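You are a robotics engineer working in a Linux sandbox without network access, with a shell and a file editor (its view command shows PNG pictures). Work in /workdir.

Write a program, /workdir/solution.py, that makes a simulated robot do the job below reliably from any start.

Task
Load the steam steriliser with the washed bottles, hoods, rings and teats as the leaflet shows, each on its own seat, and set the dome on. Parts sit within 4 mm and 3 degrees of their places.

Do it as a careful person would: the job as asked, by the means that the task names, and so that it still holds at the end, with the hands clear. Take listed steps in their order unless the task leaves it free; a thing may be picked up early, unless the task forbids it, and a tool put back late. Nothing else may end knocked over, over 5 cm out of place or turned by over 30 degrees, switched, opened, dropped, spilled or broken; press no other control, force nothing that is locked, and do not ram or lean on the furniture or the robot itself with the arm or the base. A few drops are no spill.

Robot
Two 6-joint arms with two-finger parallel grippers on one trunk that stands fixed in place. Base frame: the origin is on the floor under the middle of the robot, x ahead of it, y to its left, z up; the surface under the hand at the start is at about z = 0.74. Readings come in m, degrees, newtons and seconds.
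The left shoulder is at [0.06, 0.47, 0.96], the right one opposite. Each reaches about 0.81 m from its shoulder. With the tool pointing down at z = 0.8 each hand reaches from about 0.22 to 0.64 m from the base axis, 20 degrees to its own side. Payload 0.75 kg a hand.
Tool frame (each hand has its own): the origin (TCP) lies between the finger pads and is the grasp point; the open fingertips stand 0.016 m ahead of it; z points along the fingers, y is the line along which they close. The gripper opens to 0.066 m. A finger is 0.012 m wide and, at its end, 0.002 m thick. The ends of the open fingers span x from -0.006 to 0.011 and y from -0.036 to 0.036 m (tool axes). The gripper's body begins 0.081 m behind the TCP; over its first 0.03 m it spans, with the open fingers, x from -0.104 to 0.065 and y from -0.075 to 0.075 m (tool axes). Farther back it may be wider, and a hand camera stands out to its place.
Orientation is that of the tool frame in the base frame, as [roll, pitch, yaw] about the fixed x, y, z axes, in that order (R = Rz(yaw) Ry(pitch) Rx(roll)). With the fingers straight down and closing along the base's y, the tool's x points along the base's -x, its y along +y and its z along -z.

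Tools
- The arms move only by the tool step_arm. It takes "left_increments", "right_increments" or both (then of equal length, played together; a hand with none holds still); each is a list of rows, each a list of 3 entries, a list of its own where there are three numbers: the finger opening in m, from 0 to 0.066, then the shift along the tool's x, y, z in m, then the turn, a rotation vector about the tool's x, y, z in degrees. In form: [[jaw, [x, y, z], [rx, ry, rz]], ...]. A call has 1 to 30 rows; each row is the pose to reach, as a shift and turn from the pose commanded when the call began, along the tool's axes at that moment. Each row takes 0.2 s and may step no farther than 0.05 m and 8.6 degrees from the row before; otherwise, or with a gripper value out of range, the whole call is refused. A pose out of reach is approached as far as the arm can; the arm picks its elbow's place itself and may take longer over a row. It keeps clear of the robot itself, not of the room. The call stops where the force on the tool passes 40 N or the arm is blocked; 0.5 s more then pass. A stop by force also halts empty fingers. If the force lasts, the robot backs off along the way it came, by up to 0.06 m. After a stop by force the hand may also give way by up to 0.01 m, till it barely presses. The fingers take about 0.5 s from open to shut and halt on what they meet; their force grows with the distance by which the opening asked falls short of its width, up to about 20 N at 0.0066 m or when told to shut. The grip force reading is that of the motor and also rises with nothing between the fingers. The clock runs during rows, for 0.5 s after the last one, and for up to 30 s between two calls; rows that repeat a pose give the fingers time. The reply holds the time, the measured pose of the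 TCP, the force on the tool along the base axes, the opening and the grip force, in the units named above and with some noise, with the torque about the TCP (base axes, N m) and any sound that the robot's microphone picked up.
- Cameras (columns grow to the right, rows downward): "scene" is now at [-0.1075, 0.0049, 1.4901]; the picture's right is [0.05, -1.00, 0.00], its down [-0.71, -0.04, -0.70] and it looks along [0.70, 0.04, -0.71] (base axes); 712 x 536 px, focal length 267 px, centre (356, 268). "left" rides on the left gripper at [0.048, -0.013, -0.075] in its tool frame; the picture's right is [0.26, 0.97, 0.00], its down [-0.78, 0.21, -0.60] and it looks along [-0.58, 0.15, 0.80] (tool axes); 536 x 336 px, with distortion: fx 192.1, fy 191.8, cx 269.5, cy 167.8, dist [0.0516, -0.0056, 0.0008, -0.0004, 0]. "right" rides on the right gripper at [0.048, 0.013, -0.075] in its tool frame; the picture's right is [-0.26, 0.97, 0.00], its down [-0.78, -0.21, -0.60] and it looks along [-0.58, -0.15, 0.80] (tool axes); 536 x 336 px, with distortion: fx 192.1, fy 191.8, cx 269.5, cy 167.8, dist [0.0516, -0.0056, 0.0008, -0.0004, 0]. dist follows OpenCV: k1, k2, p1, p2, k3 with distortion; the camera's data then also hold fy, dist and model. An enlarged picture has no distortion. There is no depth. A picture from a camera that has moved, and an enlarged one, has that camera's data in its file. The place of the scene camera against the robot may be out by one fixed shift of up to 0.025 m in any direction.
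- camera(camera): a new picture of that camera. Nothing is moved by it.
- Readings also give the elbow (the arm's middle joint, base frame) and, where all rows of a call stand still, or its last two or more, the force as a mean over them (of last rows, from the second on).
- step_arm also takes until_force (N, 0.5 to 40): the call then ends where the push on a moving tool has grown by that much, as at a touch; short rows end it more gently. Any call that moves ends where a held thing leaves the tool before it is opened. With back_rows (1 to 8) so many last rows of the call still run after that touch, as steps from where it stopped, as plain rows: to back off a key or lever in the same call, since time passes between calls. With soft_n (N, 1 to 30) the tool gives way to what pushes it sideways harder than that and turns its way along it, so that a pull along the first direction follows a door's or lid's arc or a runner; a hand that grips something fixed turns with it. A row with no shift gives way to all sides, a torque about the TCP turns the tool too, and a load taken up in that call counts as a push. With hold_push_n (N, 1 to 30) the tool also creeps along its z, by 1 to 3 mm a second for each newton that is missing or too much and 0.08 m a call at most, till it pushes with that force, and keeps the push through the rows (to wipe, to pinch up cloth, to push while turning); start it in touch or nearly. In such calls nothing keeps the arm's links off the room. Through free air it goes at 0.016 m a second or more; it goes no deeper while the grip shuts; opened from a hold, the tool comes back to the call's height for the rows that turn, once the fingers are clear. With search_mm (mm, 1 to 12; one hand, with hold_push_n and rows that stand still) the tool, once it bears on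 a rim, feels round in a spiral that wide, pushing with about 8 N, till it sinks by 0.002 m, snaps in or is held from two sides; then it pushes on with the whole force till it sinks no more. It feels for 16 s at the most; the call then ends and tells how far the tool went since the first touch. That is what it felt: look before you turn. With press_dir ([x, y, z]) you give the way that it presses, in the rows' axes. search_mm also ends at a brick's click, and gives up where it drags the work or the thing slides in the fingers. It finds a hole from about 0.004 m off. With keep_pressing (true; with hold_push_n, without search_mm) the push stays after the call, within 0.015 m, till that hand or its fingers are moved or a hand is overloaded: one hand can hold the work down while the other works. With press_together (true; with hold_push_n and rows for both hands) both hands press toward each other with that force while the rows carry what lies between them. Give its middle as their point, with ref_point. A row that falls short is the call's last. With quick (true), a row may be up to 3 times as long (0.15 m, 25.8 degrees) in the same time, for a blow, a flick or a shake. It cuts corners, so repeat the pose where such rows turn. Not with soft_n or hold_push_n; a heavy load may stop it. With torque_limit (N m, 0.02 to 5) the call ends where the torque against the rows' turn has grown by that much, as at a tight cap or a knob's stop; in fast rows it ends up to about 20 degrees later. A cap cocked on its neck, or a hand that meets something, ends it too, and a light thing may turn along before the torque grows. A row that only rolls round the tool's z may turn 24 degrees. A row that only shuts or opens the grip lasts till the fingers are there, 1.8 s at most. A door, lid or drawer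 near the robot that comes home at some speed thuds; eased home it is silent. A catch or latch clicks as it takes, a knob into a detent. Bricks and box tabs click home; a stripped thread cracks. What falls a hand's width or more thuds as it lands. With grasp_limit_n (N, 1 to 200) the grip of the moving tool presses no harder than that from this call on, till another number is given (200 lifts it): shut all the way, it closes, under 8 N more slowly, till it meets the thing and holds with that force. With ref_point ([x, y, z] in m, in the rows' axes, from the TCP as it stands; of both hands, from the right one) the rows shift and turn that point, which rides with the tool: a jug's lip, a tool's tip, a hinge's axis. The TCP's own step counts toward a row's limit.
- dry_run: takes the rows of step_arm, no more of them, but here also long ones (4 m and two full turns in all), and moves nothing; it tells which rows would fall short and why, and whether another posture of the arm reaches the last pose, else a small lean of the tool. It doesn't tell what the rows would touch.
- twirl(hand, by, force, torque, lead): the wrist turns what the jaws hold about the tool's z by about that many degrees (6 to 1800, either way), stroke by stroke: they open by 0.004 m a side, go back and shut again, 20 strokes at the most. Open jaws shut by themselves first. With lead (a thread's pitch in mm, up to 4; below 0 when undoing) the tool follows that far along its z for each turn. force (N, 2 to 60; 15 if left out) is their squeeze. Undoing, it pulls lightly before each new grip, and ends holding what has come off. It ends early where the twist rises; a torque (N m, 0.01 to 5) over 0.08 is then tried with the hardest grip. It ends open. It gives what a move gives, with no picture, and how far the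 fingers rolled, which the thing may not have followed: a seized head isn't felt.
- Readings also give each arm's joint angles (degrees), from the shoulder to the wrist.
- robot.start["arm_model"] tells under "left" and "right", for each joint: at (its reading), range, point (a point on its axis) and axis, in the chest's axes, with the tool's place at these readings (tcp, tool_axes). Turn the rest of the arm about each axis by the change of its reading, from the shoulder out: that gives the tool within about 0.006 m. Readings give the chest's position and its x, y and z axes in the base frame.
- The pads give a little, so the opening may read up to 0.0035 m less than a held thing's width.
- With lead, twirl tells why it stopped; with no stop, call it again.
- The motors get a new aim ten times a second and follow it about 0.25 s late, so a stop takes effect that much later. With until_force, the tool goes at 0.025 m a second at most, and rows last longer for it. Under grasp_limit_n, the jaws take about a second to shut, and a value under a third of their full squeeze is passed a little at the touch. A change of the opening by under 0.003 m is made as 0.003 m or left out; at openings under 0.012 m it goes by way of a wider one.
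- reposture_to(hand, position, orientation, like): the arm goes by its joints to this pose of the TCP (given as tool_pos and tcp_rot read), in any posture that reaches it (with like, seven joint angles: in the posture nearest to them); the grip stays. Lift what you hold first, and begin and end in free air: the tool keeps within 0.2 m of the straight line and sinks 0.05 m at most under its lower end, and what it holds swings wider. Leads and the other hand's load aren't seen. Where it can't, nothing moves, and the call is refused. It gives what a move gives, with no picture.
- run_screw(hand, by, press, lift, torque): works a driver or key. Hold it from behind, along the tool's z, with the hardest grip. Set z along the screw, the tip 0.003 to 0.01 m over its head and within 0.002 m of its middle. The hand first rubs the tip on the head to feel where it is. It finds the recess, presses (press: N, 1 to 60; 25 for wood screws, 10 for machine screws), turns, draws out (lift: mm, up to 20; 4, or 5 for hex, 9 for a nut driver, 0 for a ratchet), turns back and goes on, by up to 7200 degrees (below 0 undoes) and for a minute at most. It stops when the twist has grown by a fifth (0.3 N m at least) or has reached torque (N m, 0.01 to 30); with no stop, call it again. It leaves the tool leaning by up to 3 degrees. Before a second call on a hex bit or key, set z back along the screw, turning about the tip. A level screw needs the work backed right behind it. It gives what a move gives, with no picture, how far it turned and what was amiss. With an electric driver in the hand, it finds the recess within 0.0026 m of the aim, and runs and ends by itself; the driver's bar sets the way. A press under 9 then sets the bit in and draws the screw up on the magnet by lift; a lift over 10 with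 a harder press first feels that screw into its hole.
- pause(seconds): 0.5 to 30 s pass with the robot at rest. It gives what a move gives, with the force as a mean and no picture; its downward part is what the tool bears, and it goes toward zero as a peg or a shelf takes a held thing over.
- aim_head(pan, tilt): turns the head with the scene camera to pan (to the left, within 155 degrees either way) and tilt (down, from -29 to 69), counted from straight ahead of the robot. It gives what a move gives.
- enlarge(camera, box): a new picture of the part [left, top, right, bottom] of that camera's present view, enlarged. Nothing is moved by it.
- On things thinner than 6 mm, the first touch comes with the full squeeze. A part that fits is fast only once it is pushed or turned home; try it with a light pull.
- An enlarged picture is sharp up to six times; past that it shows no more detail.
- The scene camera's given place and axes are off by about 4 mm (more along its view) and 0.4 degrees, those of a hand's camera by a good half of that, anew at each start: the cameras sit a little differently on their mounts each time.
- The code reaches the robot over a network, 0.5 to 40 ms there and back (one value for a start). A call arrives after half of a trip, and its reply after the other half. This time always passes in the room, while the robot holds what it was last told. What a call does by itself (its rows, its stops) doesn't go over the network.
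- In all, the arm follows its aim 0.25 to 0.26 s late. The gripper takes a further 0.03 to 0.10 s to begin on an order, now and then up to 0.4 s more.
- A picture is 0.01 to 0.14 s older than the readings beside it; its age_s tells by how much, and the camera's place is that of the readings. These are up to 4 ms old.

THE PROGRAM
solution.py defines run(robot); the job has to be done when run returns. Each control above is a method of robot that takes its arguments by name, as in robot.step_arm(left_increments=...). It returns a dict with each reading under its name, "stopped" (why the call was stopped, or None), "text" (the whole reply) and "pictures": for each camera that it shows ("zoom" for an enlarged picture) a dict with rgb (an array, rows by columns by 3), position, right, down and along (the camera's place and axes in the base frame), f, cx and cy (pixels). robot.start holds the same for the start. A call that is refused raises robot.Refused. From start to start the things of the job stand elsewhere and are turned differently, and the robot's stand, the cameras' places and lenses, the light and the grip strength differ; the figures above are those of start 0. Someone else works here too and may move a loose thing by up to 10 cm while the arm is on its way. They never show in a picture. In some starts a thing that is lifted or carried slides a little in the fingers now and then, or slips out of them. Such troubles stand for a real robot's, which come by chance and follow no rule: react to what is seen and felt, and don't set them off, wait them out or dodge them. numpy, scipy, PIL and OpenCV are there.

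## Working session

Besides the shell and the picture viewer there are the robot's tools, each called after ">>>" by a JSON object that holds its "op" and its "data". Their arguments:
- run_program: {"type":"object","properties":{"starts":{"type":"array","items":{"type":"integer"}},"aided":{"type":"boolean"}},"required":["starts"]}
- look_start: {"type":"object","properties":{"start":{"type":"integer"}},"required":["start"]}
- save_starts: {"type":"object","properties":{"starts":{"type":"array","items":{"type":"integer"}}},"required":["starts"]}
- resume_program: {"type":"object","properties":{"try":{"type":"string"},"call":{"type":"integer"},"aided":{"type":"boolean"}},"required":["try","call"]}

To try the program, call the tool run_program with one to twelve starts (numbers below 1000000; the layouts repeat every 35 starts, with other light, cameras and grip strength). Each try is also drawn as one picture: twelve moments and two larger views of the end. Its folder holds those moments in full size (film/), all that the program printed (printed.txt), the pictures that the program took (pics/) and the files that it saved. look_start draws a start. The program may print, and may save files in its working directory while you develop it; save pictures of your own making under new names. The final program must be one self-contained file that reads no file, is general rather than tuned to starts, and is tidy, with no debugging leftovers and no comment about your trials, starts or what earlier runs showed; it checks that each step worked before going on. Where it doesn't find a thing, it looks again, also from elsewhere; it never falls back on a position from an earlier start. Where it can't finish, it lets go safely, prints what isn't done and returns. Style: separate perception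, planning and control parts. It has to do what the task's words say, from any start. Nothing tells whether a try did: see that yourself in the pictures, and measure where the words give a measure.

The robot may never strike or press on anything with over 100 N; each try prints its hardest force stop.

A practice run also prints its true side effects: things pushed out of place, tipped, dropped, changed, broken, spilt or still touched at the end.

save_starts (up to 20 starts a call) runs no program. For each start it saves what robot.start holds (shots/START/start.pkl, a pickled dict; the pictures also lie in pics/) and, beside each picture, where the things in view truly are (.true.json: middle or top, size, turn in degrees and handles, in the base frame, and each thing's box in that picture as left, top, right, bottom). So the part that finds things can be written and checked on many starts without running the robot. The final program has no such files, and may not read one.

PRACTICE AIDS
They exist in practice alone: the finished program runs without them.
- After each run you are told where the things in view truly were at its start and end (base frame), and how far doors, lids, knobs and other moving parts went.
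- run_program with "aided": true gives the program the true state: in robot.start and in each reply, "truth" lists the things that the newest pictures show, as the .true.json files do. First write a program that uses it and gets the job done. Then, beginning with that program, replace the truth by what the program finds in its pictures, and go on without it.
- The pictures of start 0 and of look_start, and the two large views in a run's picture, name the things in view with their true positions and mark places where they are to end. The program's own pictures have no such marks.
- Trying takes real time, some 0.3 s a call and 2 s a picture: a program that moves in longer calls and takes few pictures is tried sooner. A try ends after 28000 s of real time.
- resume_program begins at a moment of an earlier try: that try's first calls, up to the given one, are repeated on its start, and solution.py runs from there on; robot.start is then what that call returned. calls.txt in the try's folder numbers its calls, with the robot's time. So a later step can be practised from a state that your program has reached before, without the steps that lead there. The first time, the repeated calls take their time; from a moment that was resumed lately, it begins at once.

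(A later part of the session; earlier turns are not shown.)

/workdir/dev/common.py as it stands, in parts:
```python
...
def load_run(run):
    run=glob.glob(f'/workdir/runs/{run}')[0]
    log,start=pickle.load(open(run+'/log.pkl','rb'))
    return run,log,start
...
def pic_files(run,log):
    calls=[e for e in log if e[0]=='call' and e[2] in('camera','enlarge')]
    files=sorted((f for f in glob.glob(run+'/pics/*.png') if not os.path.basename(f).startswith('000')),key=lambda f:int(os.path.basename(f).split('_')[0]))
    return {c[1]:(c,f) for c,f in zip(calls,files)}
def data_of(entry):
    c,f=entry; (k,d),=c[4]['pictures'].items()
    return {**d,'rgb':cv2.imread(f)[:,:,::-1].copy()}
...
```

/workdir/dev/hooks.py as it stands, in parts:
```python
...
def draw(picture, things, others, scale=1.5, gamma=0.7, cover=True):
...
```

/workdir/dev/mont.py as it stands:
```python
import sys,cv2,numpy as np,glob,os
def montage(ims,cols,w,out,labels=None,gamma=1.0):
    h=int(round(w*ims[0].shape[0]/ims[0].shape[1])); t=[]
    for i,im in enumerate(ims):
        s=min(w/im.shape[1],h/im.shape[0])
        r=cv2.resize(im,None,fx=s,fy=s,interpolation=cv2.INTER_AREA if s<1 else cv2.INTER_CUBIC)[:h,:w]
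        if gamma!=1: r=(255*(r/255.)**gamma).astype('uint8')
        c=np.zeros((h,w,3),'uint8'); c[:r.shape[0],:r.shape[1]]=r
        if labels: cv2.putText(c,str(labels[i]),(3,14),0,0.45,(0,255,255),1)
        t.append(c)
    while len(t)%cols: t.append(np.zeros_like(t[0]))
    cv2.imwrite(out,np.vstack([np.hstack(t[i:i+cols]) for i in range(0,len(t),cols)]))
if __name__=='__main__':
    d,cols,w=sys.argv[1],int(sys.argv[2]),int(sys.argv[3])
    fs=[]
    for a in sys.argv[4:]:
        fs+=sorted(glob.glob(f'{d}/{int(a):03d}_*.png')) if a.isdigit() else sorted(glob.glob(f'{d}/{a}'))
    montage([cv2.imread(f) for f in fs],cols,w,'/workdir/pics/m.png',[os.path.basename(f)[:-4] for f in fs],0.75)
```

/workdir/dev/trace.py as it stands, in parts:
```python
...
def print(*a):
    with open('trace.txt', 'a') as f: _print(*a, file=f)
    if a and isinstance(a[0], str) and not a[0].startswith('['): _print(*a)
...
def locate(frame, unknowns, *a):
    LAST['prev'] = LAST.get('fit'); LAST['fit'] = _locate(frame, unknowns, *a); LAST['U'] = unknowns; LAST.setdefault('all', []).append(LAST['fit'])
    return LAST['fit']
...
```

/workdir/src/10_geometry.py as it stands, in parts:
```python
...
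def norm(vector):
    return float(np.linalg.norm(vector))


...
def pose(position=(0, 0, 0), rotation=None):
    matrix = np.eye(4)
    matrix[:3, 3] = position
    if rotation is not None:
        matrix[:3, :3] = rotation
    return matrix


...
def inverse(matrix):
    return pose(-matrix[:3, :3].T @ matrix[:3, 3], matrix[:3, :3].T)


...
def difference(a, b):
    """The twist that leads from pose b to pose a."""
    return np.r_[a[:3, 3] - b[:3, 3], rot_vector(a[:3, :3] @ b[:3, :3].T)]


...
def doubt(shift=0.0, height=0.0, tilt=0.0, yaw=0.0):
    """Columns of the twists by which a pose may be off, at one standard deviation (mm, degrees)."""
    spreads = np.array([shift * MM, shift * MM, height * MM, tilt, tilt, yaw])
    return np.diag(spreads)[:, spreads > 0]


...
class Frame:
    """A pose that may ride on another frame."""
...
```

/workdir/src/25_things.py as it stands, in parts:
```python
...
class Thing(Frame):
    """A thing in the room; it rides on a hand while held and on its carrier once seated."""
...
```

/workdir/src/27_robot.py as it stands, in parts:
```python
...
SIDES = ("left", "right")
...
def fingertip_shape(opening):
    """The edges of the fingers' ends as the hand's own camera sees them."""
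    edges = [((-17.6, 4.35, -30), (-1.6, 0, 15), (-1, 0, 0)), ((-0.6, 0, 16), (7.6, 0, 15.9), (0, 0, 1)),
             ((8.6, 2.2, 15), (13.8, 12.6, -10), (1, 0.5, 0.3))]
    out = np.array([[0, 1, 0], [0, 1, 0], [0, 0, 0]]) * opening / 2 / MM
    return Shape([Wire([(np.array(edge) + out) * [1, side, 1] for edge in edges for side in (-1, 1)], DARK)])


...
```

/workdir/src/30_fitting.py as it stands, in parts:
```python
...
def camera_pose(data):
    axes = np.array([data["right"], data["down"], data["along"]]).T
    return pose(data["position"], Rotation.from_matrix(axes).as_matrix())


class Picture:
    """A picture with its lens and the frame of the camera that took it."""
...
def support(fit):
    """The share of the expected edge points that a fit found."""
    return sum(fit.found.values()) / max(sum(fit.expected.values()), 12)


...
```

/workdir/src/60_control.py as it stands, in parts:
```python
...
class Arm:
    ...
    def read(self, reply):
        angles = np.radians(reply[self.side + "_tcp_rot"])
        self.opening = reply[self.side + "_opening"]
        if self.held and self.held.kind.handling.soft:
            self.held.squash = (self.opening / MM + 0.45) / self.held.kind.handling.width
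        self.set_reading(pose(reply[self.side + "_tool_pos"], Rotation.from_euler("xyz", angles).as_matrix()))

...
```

```bash
cd /workdir && ls runs | tr '\n' ' ' && du -sh runs && df -h . | tail -1 && cat > dev/m1.py <<'EOF'
exec(open('/workdir/dev/common.py').read())
def mount_fits(run, side, most=4):
    run,log,start=load_run(run)
    P=pic_files(run,log)
    angles=np.radians(start[side+'_tcp_rot'])
    reading=pose(start[side+'_tool_pos'],Rotation.from_euler('xyz',angles).as_matrix())
    nominal=inverse(reading)@camera_pose(start['pictures'][side])
    states={e[1]:e[3] for e in log if e[0]=='state' and e[2]=='orient'}
    out=[]
    for n,(c,f) in P.items():
        if c[2]=='camera' and c[3]['camera']==side and n in states and not any(p for _,_,p in states[n]['things']):
            opening=states[n]['arms'][side][3]
            tool=Frame(np.eye(4)); cam=Frame(nominal.copy(),tool)
            pic=Picture(data_of((c,f)),cam)
            fingers=Thing(None,np.eye(4),tool,fingertip_shape(opening))
            U=np.kron(np.eye(2),cam.local[:3,:3])@doubt(1.3,2.6,.15,.15)
            fit=locate(cam,U,[pic],[fingers],[])
            used=difference(states[n]['arms'][side][1],nominal)
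            out.append((n,opening,support(fit),norm(fit.change),difference(fit.local,nominal),used))
            if len(out)>=most: break
    return out
if __name__=='__main__':
  for r in sys.argv[1:]:
    for side in SIDES:
        for n,o,s,chi,d,u in mount_fits(r,side,8):
            print(r,side[0],n,'open %.1f sup %.2f chi %.1f'%(o*1e3,s,chi),(d[:3]*1e3).round(1),d[3:].round(2),'used',(u[:3]*1e3).round(1))
EOF
python3 dev/m1.py 034_start21 034_start126 034_start56
```

```text
020_start10 020_start11 020_start12 020_start13 020_start14 020_start15 020_start16 020_start17 021_start12 022_start18 023_start19 023_start35 023_start40 023_start43 023_start46 023_start48 024_start36 025_start37 025_start44 026_start37 027_start38 027_start39 027_start41 027_start42 027_start45 027_start47 027_start49 027_start51 028_start50 028_start52 028_start53 028_start54 028_start70 028_start71 028_start72 028_start73 028_start74 028_start75 029_start76 029_start77 029_start78 029_start79 030_start77 030_start79 030_start80 030_start81 031_start82 031_start83 031_start84 031_start85 031_start86 031_start87 031_start88 031_start89 032_start20 032_start21 032_start22 032_start23 032_start24 032_start25 034_start126 034_start21 034_start56 034_start91 7.7G	runs
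/dev/vda        252G  9.2G   72G  12% /
034_start21 l 10 open 61.1 sup 0.75 chi 3.5 [-4.8  3.   6.2] [-0.    0.02 -0.04] used [-4.8  3.   6.2]
034_start21 l 12 open 61.1 sup 0.85 chi 1.8 [-2.1  0.3 -0.6] [ 0.06 -0.03 -0.09] used [-4.8  3.   6.2]
034_start21 l 14 open 61.1 sup 0.92 chi 1.9 [-2.1  0.3 -0.8] [ 0.06 -0.03 -0.11] used [-4.8  3.   6.2]
034_start21 l 23 open 61.1 sup 0.83 chi 1.7 [-2.   0.4 -0.6] [ 0.06 -0.03 -0.05] used [-4.8  3.   6.2]
034_start21 l 25 open 61.1 sup 0.94 chi 1.9 [-2.1  0.3 -0.8] [ 0.06 -0.03 -0.11] used [-4.8  3.   6.2]
034_start21 l 27 open 61.1 sup 0.95 chi 1.8 [-2.1  0.3 -0.5] [ 0.07 -0.02 -0.08] used [-4.8  3.   6.2]
034_start21 l 30 open 61.1 sup 0.98 chi 1.8 [-2.1  0.3 -0.6] [ 0.06 -0.04 -0.09] used [-4.8  3.   6.2]
034_start21 l 84 open 61.4 sup 0.81 chi 1.7 [-2.   0.4 -0.6] [ 0.06 -0.04 -0.06] used [-4.8  3.   6.2]
034_start21 r 356 open 36.0 sup 0.75 chi 2.7 [ 4.5  1.7 -4.8] [ 0.03  0.03 -0.03] used [ 4.5  1.7 -4.8]
034_start21 r 358 open 36.0 sup 0.94 chi 2.8 [ 4.6  1.7 -5.3] [ 0.02  0.03 -0.01] used [ 4.5  1.7 -4.8]
034_start21 r 360 open 36.0 sup 0.92 chi 2.9 [ 4.6  1.7 -5.4] [ 0.02  0.02 -0.02] used [ 4.5  1.7 -4.8]
034_start21 r 362 open 36.0 sup 0.99 chi 2.8 [ 4.5  1.7 -5.1] [0.01 0.03 0.  ] used [ 4.5  1.7 -4.8]
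034_start21 r 364 open 36.0 sup 0.99 chi 2.8 [ 4.5  1.7 -5. ] [ 0.02  0.03 -0.  ] used [ 4.5  1.7 -4.8]
034_start21 r 366 open 36.0 sup 0.87 chi 2.8 [ 4.5  1.7 -5.2] [ 0.01  0.02 -0.  ] used [ 4.5  1.7 -4.8]
034_start21 r 371 open 36.0 sup 0.92 chi 2.8 [ 4.5  1.7 -5.1] [ 0.02  0.03 -0.01] used [ 4.5  1.7 -4.8]
034_start21 r 399 open 36.3 sup 0.94 chi 2.9 [ 4.6  1.8 -5.4] [ 0.02  0.03 -0.  ] used [ 4.5  1.7 -4.8]
034_start126 l 12 open 61.0 sup 0.75 chi 2.8 [-1.8  2.5  5. ] [-0.05  0.04 -0.04] used [-1.8  2.5  5. ]
034_start126 l 14 open 61.0 sup 0.95 chi 0.7 [ 1.   0.  -1.3] [-0.04 -0.    0.01] used [-1.8  2.5  5. ]
034_start126 l 16 open 61.0 sup 0.83 chi 0.8 [ 1.1 -0.  -1.5] [-0.03 -0.01 -0.01] used [-1.8  2.5  5. ]
034_start126 l 18 open 61.0 sup 0.96 chi 0.8 [ 1.1  0.  -1.4] [-0.04 -0.    0.03] used [-1.8  2.5  5. ]
034_start126 l 21 open 61.0 sup 0.98 chi 0.8 [ 1.1  0.  -1.5] [-0.05 -0.01  0.01] used [-1.8  2.5  5. ]
034_start126 l 71 open 61.4 sup 0.86 chi 0.8 [ 1.1 -0.  -1.6] [-0.04 -0.    0.03] used [-1.8  2.5  5. ]
034_start126 l 73 open 61.4 sup 0.91 chi 0.8 [ 1.1 -0.  -1.6] [-0.04  0.    0.  ] used [-1.8  2.5  5. ]
034_start126 l 75 open 61.4 sup 0.96 chi 0.8 [ 1.1 -0.  -1.5] [-0.04  0.    0.01] used [-1.8  2.5  5. ]
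034_start126 r 336 open 36.0 sup 0.75 chi 1.8 [ 2.1  0.8 -3.8] [ 0.05  0.01 -0.03] used [ 2.1  0.8 -3.8]
034_start126 r 338 open 36.0 sup 0.84 chi 1.9 [ 2.1  0.8 -4.1] [ 0.03  0.02 -0.01] used [ 2.1  0.8 -3.8]
034_start126 r 340 open 36.0 sup 0.86 chi 1.8 [ 2.1  0.8 -4. ] [ 0.04  0.01 -0.02] used [ 2.1  0.8 -3.8]
034_start126 r 342 open 36.0 sup 0.96 chi 1.8 [ 2.1  0.8 -4. ] [0.03 0.01 0.01] used [ 2.1  0.8 -3.8]
034_start126 r 344 open 36.0 sup 0.99 chi 1.8 [ 2.1  0.8 -4. ] [ 0.04  0.01 -0.  ] used [ 2.1  0.8 -3.8]
034_start126 r 346 open 36.0 sup 0.87 chi 1.9 [ 2.2  0.8 -4.1] [ 0.04  0.01 -0.01] used [ 2.1  0.8 -3.8]
034_start126 r 350 open 36.0 sup 0.91 chi 1.8 [ 2.1  0.8 -4. ] [ 0.03  0.01 -0.01] used [ 2.1  0.8 -3.8]
034_start126 r 371 open 36.3 sup 0.85 chi 1.8 [ 2.1  0.8 -4. ] [ 0.04  0.01 -0.02] used [ 2.1  0.8 -3.8]
034_start56 l 12 open 61.0 sup 0.75 chi 2.5 [0.2 1.  4.2] [ 0.02  0.07 -0.05] used [0.2 1.  4.2]
034_start56 l 14 open 61.0 sup 0.86 chi 2.6 [0.1 1.1 4.5] [ 0.    0.06 -0.04] used [0.2 1.  4.2]
034_start56 l 16 open 61.0 sup 0.84 chi 2.5 [0.2 1.  4.3] [ 0.02  0.05 -0.04] used [0.2 1.  4.2]
034_start56 l 18 open 61.0 sup 0.97 chi 2.5 [0.2 1.1 4.3] [-0.01  0.06 -0.03] used [0.2 1.  4.2]
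034_start56 l 22 open 61.0 sup 0.91 chi 2.5 [0.2 1.1 4.3] [ 0.    0.06 -0.01] used [0.2 1.  4.2]
034_start56 l 42 open 61.3 sup 0.74 chi 2.6 [0.1 1.1 4.4] [ 0.    0.06 -0.03] used [0.2 1.  4.2]
034_start56 l 45 open 61.3 sup 0.99 chi 2.6 [0.1 1.  4.6] [-0.    0.07 -0.04] used [0.2 1.  4.2]
034_start56 l 47 open 61.3 sup 1.00 chi 2.6 [0.1 1.1 4.5] [-0.01  0.08 -0.03] used [0.2 1.  4.2]
034_start56 r 278 open 36.1 sup 0.74 chi 1.3 [-1.3 -1.5  1.8] [0.02 0.02 0.01] used [-1.3 -1.5  1.8]
034_start56 r 280 open 36.1 sup 0.96 chi 1.3 [-1.3 -1.5  1.4] [-0.02  0.02  0.05] used [-1.3 -1.5  1.8]
034_start56 r 282 open 36.1 sup 0.99 chi 1.4 [-1.3 -1.5  1.5] [-0.05  0.03  0.08] used [-1.3 -1.5  1.8]
034_start56 r 284 open 36.1 sup 0.99 chi 1.3 [-1.2 -1.5  1.3] [-0.03  0.01  0.07] used [-1.3 -1.5  1.8]
034_start56 r 286 open 36.1 sup 0.98 chi 1.3 [-1.2 -1.5  1.4] [-0.02  0.02  0.07] used [-1.3 -1.5  1.8]
034_start56 r 288 open 36.1 sup 0.95 chi 1.3 [-1.2 -1.5  1.3] [-0.02  0.02  0.05] used [-1.3 -1.5  1.8]
034_start56 r 292 open 36.1 sup 0.98 chi 1.4 [-1.2 -1.5  1.5] [-0.04  0.02  0.07] used [-1.3 -1.5  1.8]
034_start56 r 311 open 35.6 sup 0.96 chi 1.4 [-1.2 -1.5  1.4] [-0.04  0.02  0.08] used [-1.3 -1.5  1.8]
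```

```bash
cd /workdir && cat > dev/m2.py <<'EOF'
exec(open('/workdir/dev/common.py').read())
def first_pics(run, side, most=6):
    run,log,start=load_run(run)
    P=pic_files(run,log)
    angles=np.radians(start[side+'_tcp_rot'])
    reading=pose(start[side+'_tool_pos'],Rotation.from_euler('xyz',angles).as_matrix())
    nominal=inverse(reading)@camera_pose(start['pictures'][side])
    states={e[1]:e[3] for e in log if e[0]=='state' and e[2]=='orient'}
    out=[]
    for n,(c,f) in P.items():
        if c[2]=='camera' and c[3]['camera']==side and n in states and not any(p for _,_,p in states[n]['things']):
            out.append((n,data_of((c,f)),states[n]['arms'][side][3],states[n]['arms'][side][1]))
            if len(out)>=most: break
    return nominal,out,start
def mfit(nominal,data,opening,start=None):
    tool=Frame(np.eye(4)); cam=Frame(nominal.copy(),tool)
    pic=Picture(data,cam)
    fingers=Thing(None,np.eye(4),tool,fingertip_shape(opening))
    U=np.kron(np.eye(2),cam.local[:3,:3])@doubt(1.3,2.6,.15,.15)
    fit=locate(cam,U,[pic],[fingers],[],start)
    cam.local=fit.local
    return fit,pic,fingers
if __name__=='__main__':
    ims=[]
    for r in ('034_start21','034_start126'):
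        nominal,pics,start=first_pics(r,'left')
        for k in (0,2):
            fit,pic,f=mfit(nominal,pics[k][1],pics[k][2]); ims.append(draw(pic,[f],[],2,cover=False)[200:])
        for st in [None,*np.random.default_rng(0).normal(size=(8,6))]:
            fit,_,_=mfit(nominal,pics[0][1],pics[0][2],st); print(r,'%.2f'%support(fit),(difference(fit.local,nominal)[:3]*1e3).round(1))
    cv2.imwrite('pics/m1.png',np.vstack([np.hstack(ims[:2]),np.hstack(ims[2:])]))
EOF
python3 dev/m2.py
```

```text
034_start21 0.75 [-4.8  3.   6.2]
034_start21 0.75 [-4.8  3.   6.2]
034_start21 0.75 [-4.8  3.   6.2]
034_start21 0.75 [-4.8  3.   6.2]
034_start21 0.75 [-4.8  3.   6.2]
034_start21 0.75 [-4.8  3.   6.2]
034_start21 0.75 [-4.8  3.   6.2]
034_start21 0.75 [-4.8  3.   6.2]
034_start21 0.75 [-4.8  3.   6.2]
034_start126 0.75 [-1.8  2.5  5. ]
034_start126 0.75 [-1.8  2.5  5. ]
034_start126 0.75 [-1.8  2.5  5. ]
034_start126 0.75 [-1.8  2.5  5. ]
034_start126 0.75 [-1.8  2.5  5. ]
034_start126 0.75 [-1.8  2.5  5. ]
034_start126 0.75 [-1.8  2.5  5. ]
034_start126 0.75 [-1.8  2.5  5. ]
034_start126 0.75 [-1.8  2.5  5. ]
```

View /workdir/pics/m1.png

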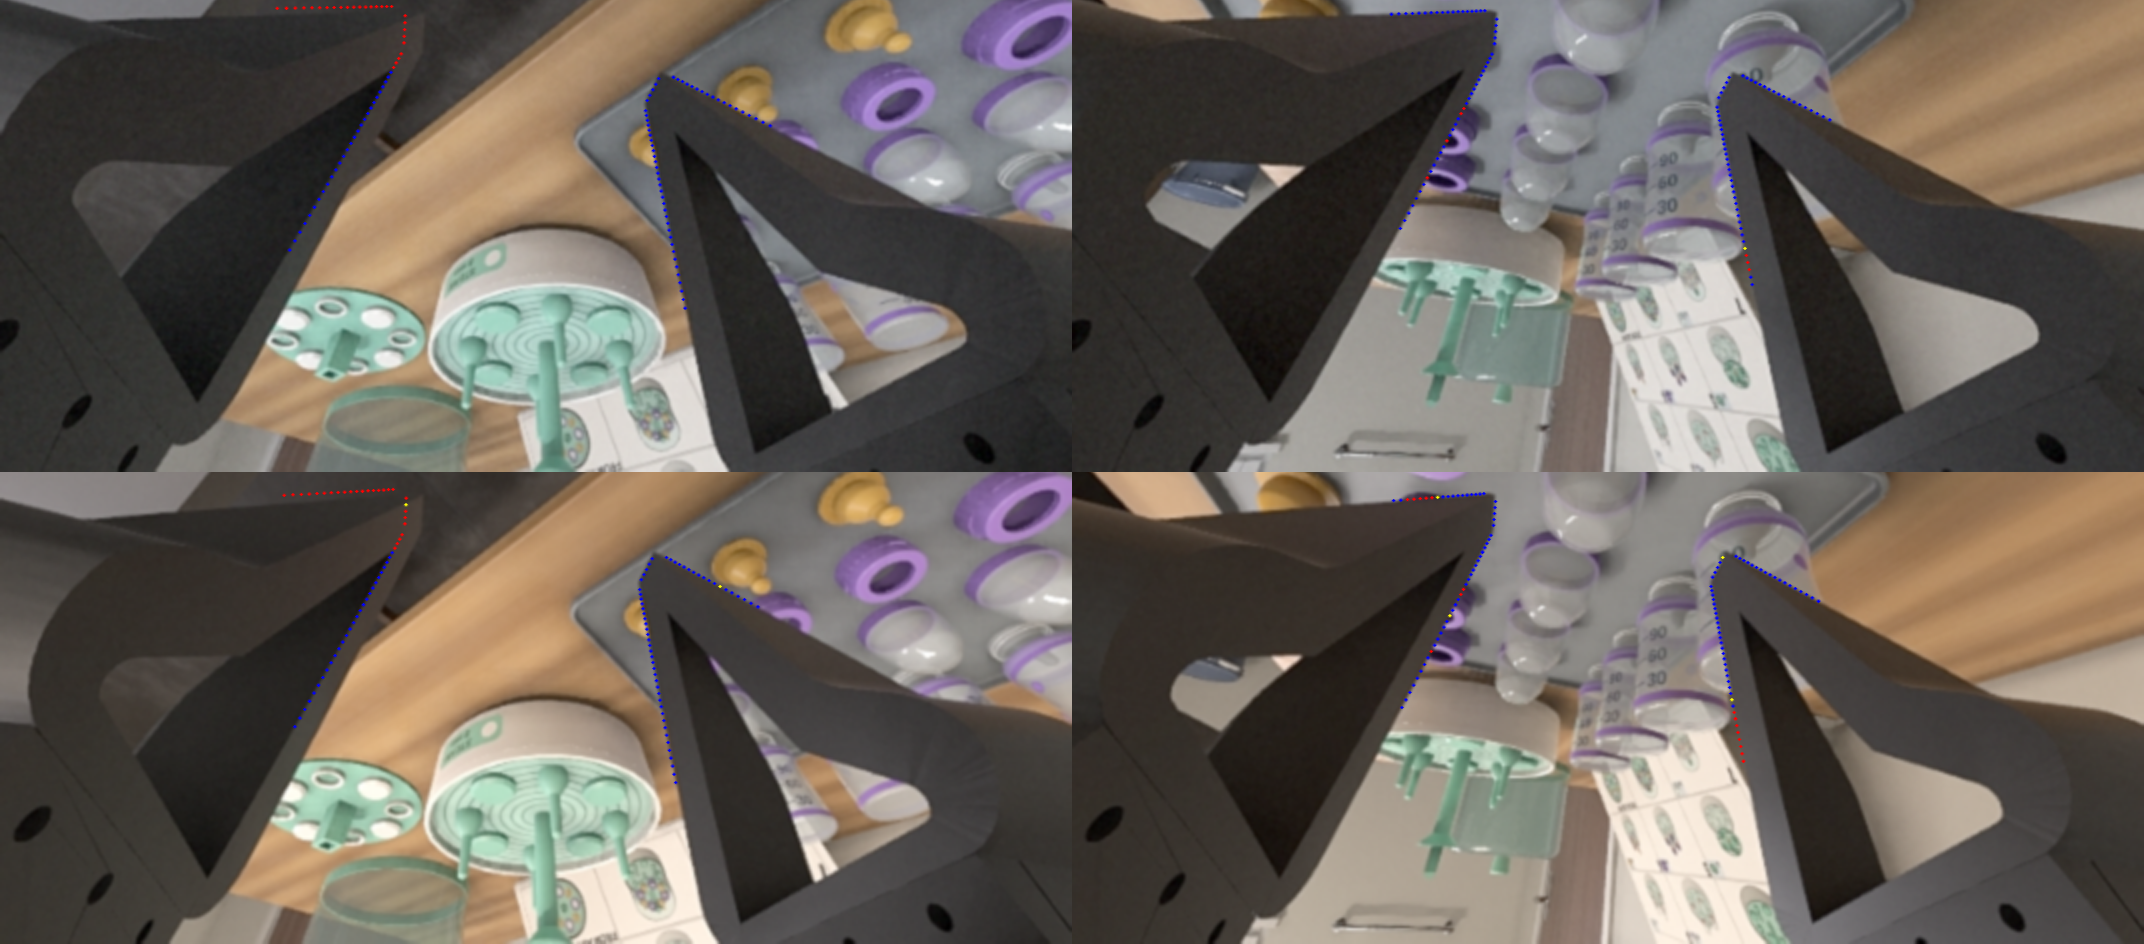

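```bash
cd /workdir && cat > dev/m3.py <<'EOF'
exec(open('/workdir/dev/m2.py').read().split("if __name__")[0])
rows=[]
for d in sorted(glob.glob('/workdir/runs/0[23]*')):
    r=os.path.basename(d)
    if not os.path.exists(d+'/log.pkl'): continue
    for side in SIDES:
        try: nominal,pics,start=first_pics(r,side,7)
        except Exception as e: print(r,'skip',repr(e)[:50]); continue
        if not pics: continue
        t=time.time()
        fits=[mfit(nominal,start['pictures'][side],start[side+'_opening'])[0]]+[mfit(nominal,p[1],p[2])[0] for p in pics]
        t=(time.time()-t)/len(fits)
        good=[f for f in fits if support(f)>0.85] or [max(fits,key=support)]
        ref=np.median([f.local[:3,3] for f in good],0)
        print(r,side[0],' '.join('%.2f/%.1f'%(support(f),norm(f.local[:3,3]-ref)*1e3) for f in fits),'used %.1f'%(norm(pics[-1][3][:3,3]-ref)*1e3),'t %.2f'%t)
        rows+=[(support(f),norm(f.local[:3,3]-ref)*1e3) for f in fits]
rows=np.array(rows)
for lo,hi in((0,.6),(.6,.7),(.7,.77),(.77,.8),(.8,.85),(.85,.9),(.9,1.01)):
    e=rows[(rows[:,0]>=lo)&(rows[:,0]<hi),1]
    if len(e): print(lo,hi,len(e),np.percentile(e,[50,90,100]).round(1))
EOF
python3 dev/m3.py > /tmp/m3.txt; tail -8 /tmp/m3.txt; awk '{for(i=1;i<=NF;i++) if($i=="used" && $(i+1)>0.9) print}' /tmp/m3.txt; head -20 /tmp/m3.txt
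```

```text
034_start91 r 1.00/0.7 0.75/0.2 0.71/1.0 0.75/0.8 0.97/0.0 0.98/0.1 0.82/0.3 0.85/0.0 used 0.2 t 0.02
0 0.6 10 [0.3 7.6 9.1]
0.6 0.7 19 [0.2 3.3 7.5]
0.7 0.77 41 [0.3 6.8 7.8]
0.77 0.8 6 [0.2 3.6 6.9]
0.8 0.85 38 [0.1 0.3 6.9]
0.85 0.9 59 [0.1 0.2 0.3]
0.9 1.01 728 [0.1 0.3 0.8]
034_start126 l 1.00/0.0 0.75/7.5 0.95/0.2 0.83/0.0 0.96/0.1 0.98/0.0 0.86/0.1 0.91/0.1 used 7.5 t 0.02
034_start21 l 1.00/0.1 0.75/7.8 0.85/0.0 0.92/0.1 0.83/0.1 0.94/0.1 0.95/0.1 0.98/0.0 used 7.8 t 0.02
020_start10 l 1.00/0.3 0.85/0.1 0.94/0.1 0.93/0.1 0.84/0.1 0.88/0.0 0.97/0.3 0.97/0.2 used 0.1 t 0.01
020_start10 r 1.00/0.5 0.96/0.1 0.93/0.1 0.92/0.2 0.94/0.2 0.93/0.0 0.95/0.4 0.81/6.9 used 0.1 t 0.01
020_start11 l 1.00/0.1 0.88/0.1 0.88/0.1 0.85/0.1 0.46/0.3 1.00/0.1 0.98/0.0 0.98/0.1 used 0.1 t 0.01
020_start11 r 1.00/0.3 0.81/0.2 0.84/0.1 0.98/0.0 0.99/0.1 0.97/0.0 0.89/0.0 0.97/0.1 used 0.2 t 0.01
020_start12 l 1.00/0.0 0.86/0.1 0.89/0.0 0.95/0.0 0.95/0.1 0.82/0.3 0.97/0.2 0.98/0.3 used 0.1 t 0.01
020_start12 r 0.99/0.2 0.90/0.2 0.98/0.0 0.92/0.1 0.95/0.0 0.94/0.1 0.95/0.2 0.76/6.8 used 0.2 t 0.01
020_start13 l 0.95/0.1 0.91/0.1 0.99/0.1 1.00/0.2 0.50/6.0 1.00/0.0 0.99/0.2 0.97/0.0 used 0.1 t 0.01
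020_start13 r 1.00/0.0 0.74/0.4 0.61/2.4 0.96/0.1 0.70/0.1 0.85/0.1 0.72/0.2 0.98/0.1 used 0.4 t 0.01
020_start14 l 0.97/0.1 0.85/0.2 0.99/0.2 0.98/0.2 0.99/0.1 1.00/0.1 1.00/0.1 0.98/0.1 used 0.2 t 0.01
020_start14 r 1.00/0.5 0.99/0.1 0.94/0.1 1.00/0.0 0.97/0.2 1.00/0.2 0.96/0.1 used 0.1 t 0.01
020_start15 l 1.00/0.0 0.98/0.0 1.00/0.0 0.97/0.0 0.94/0.0 0.96/0.1 1.00/0.0 0.96/0.0 used 0.0 t 0.01
020_start15 r 1.00/0.2 0.97/0.1 0.96/0.0 1.00/0.0 1.00/0.0 1.00/0.0 1.00/0.0 1.00/0.1 used 0.1 t 0.01
020_start16 l 0.99/0.3 0.98/0.1 1.00/0.1 0.98/0.1 0.92/0.4 0.96/0.0 1.00/0.0 0.98/0.0 used 0.1 t 0.01
020_start16 r 1.00/0.1 0.96/0.3 0.92/0.4 0.97/0.2 0.94/0.3 0.92/0.3 0.95/0.2 0.95/0.1 used 0.3 t 0.01
020_start17 l 0.96/0.1 0.88/0.1 0.89/0.0 0.93/0.0 0.95/0.0 0.91/0.0 0.93/0.0 1.00/0.0 used 0.1 t 0.01
020_start17 r 1.00/0.2 0.90/0.1 0.97/0.3 0.95/0.3 0.91/0.1 0.92/0.2 0.98/0.1 0.95/0.1 used 0.1 t 0.01
021_start12 l 1.00/0.0 0.83/0.1 0.91/0.0 0.95/0.0 0.95/0.1 0.86/0.2 0.96/0.1 1.00/0.1 used 0.1 t 0.01
021_start12 r 0.99/0.2 0.90/0.1 0.97/0.0 0.91/0.1 0.95/0.0 0.95/0.0 0.95/0.1 0.76/6.7 used 0.1 t 0.01
022_start18 l 0.95/0.1 1.00/0.0 0.98/0.1 0.85/0.1 0.77/0.3 0.96/0.0 1.00/0.0 0.95/0.1 used 0.0 t 0.01
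022_start18 r 0.99/0.2 0.90/0.1 0.93/0.1 0.99/0.0 1.00/0.0 1.00/0.0 1.00/0.0 1.00/0.1 used 0.1 t 0.01
```

```bash
cd /workdir && grep -E "^0[23]" /tmp/m3.txt | awk '{print $3}' | sort | awk -F/ '{print $1, $2}' | sort -n | head -12; grep -E "^0[23]" /tmp/m3.txt | awk '{print $3}' | awk -F/ '{print $2}' | sort -n | tail -8; grep -cE "^0[23][0-9]_" /tmp/m3.txt
```

```text
0.89 0.1
0.92 0.2
0.95 0.0
0.95 0.0
0.95 0.1
0.95 0.1
0.95 0.1
0.95 0.1
0.95 0.1
0.95 0.1
0.95 0.2
0.95 0.4
0.6
0.6
0.6
0.7
0.7
0.7
0.8
0.8
113
```

```bash
cd /workdir && cat > dev/m4.py <<'EOF'
exec(open('/workdir/dev/m2.py').read().split("if __name__")[0])
rows={'left':[],'right':[]}
for d in sorted(glob.glob('/workdir/runs/0[23]*')):
    r=os.path.basename(d)
    if not os.path.exists(d+'/log.pkl'): continue
    for side in SIDES:
        try: nominal,pics,start=first_pics(r,side,7)
        except Exception as e: continue
        if not pics: continue
        fits=[mfit(nominal,start['pictures'][side],start[side+'_opening'])[0]]+[mfit(nominal,p[1],p[2])[0] for p in pics]
        good=[f for f in fits[1:] if support(f)>0.87]
        if good:
            ref=np.median([f.local[:3,3] for f in good],0)
            rows[side].append(np.r_[(fits[0].local[:3,3]-ref)*1e3,pics[0][2]*1e3])
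for s in SIDES:
    a=np.array(rows[s])
    for o in np.unique(a[:,3].round(-1)):
        b=a[a[:,3].round(-1)==o]; print(s,o,len(b),b.mean(0).round(2),b.std(0).round(2))
EOF
python3 dev/m4.py
```

```text
left 60.0 57 [-0.02  0.01  0.01 60.98] [0.06 0.03 0.15 0.08]
left 70.0 1 [-0.03  0.05  0.05 66.  ] [0. 0. 0. 0.]
right 40.0 54 [ 0.12  0.03 -0.26 39.41] [0.1  0.04 0.22 3.96]
right 70.0 1 [ 0.03  0.01 -0.08 66.  ] [0. 0. 0. 0.]
```

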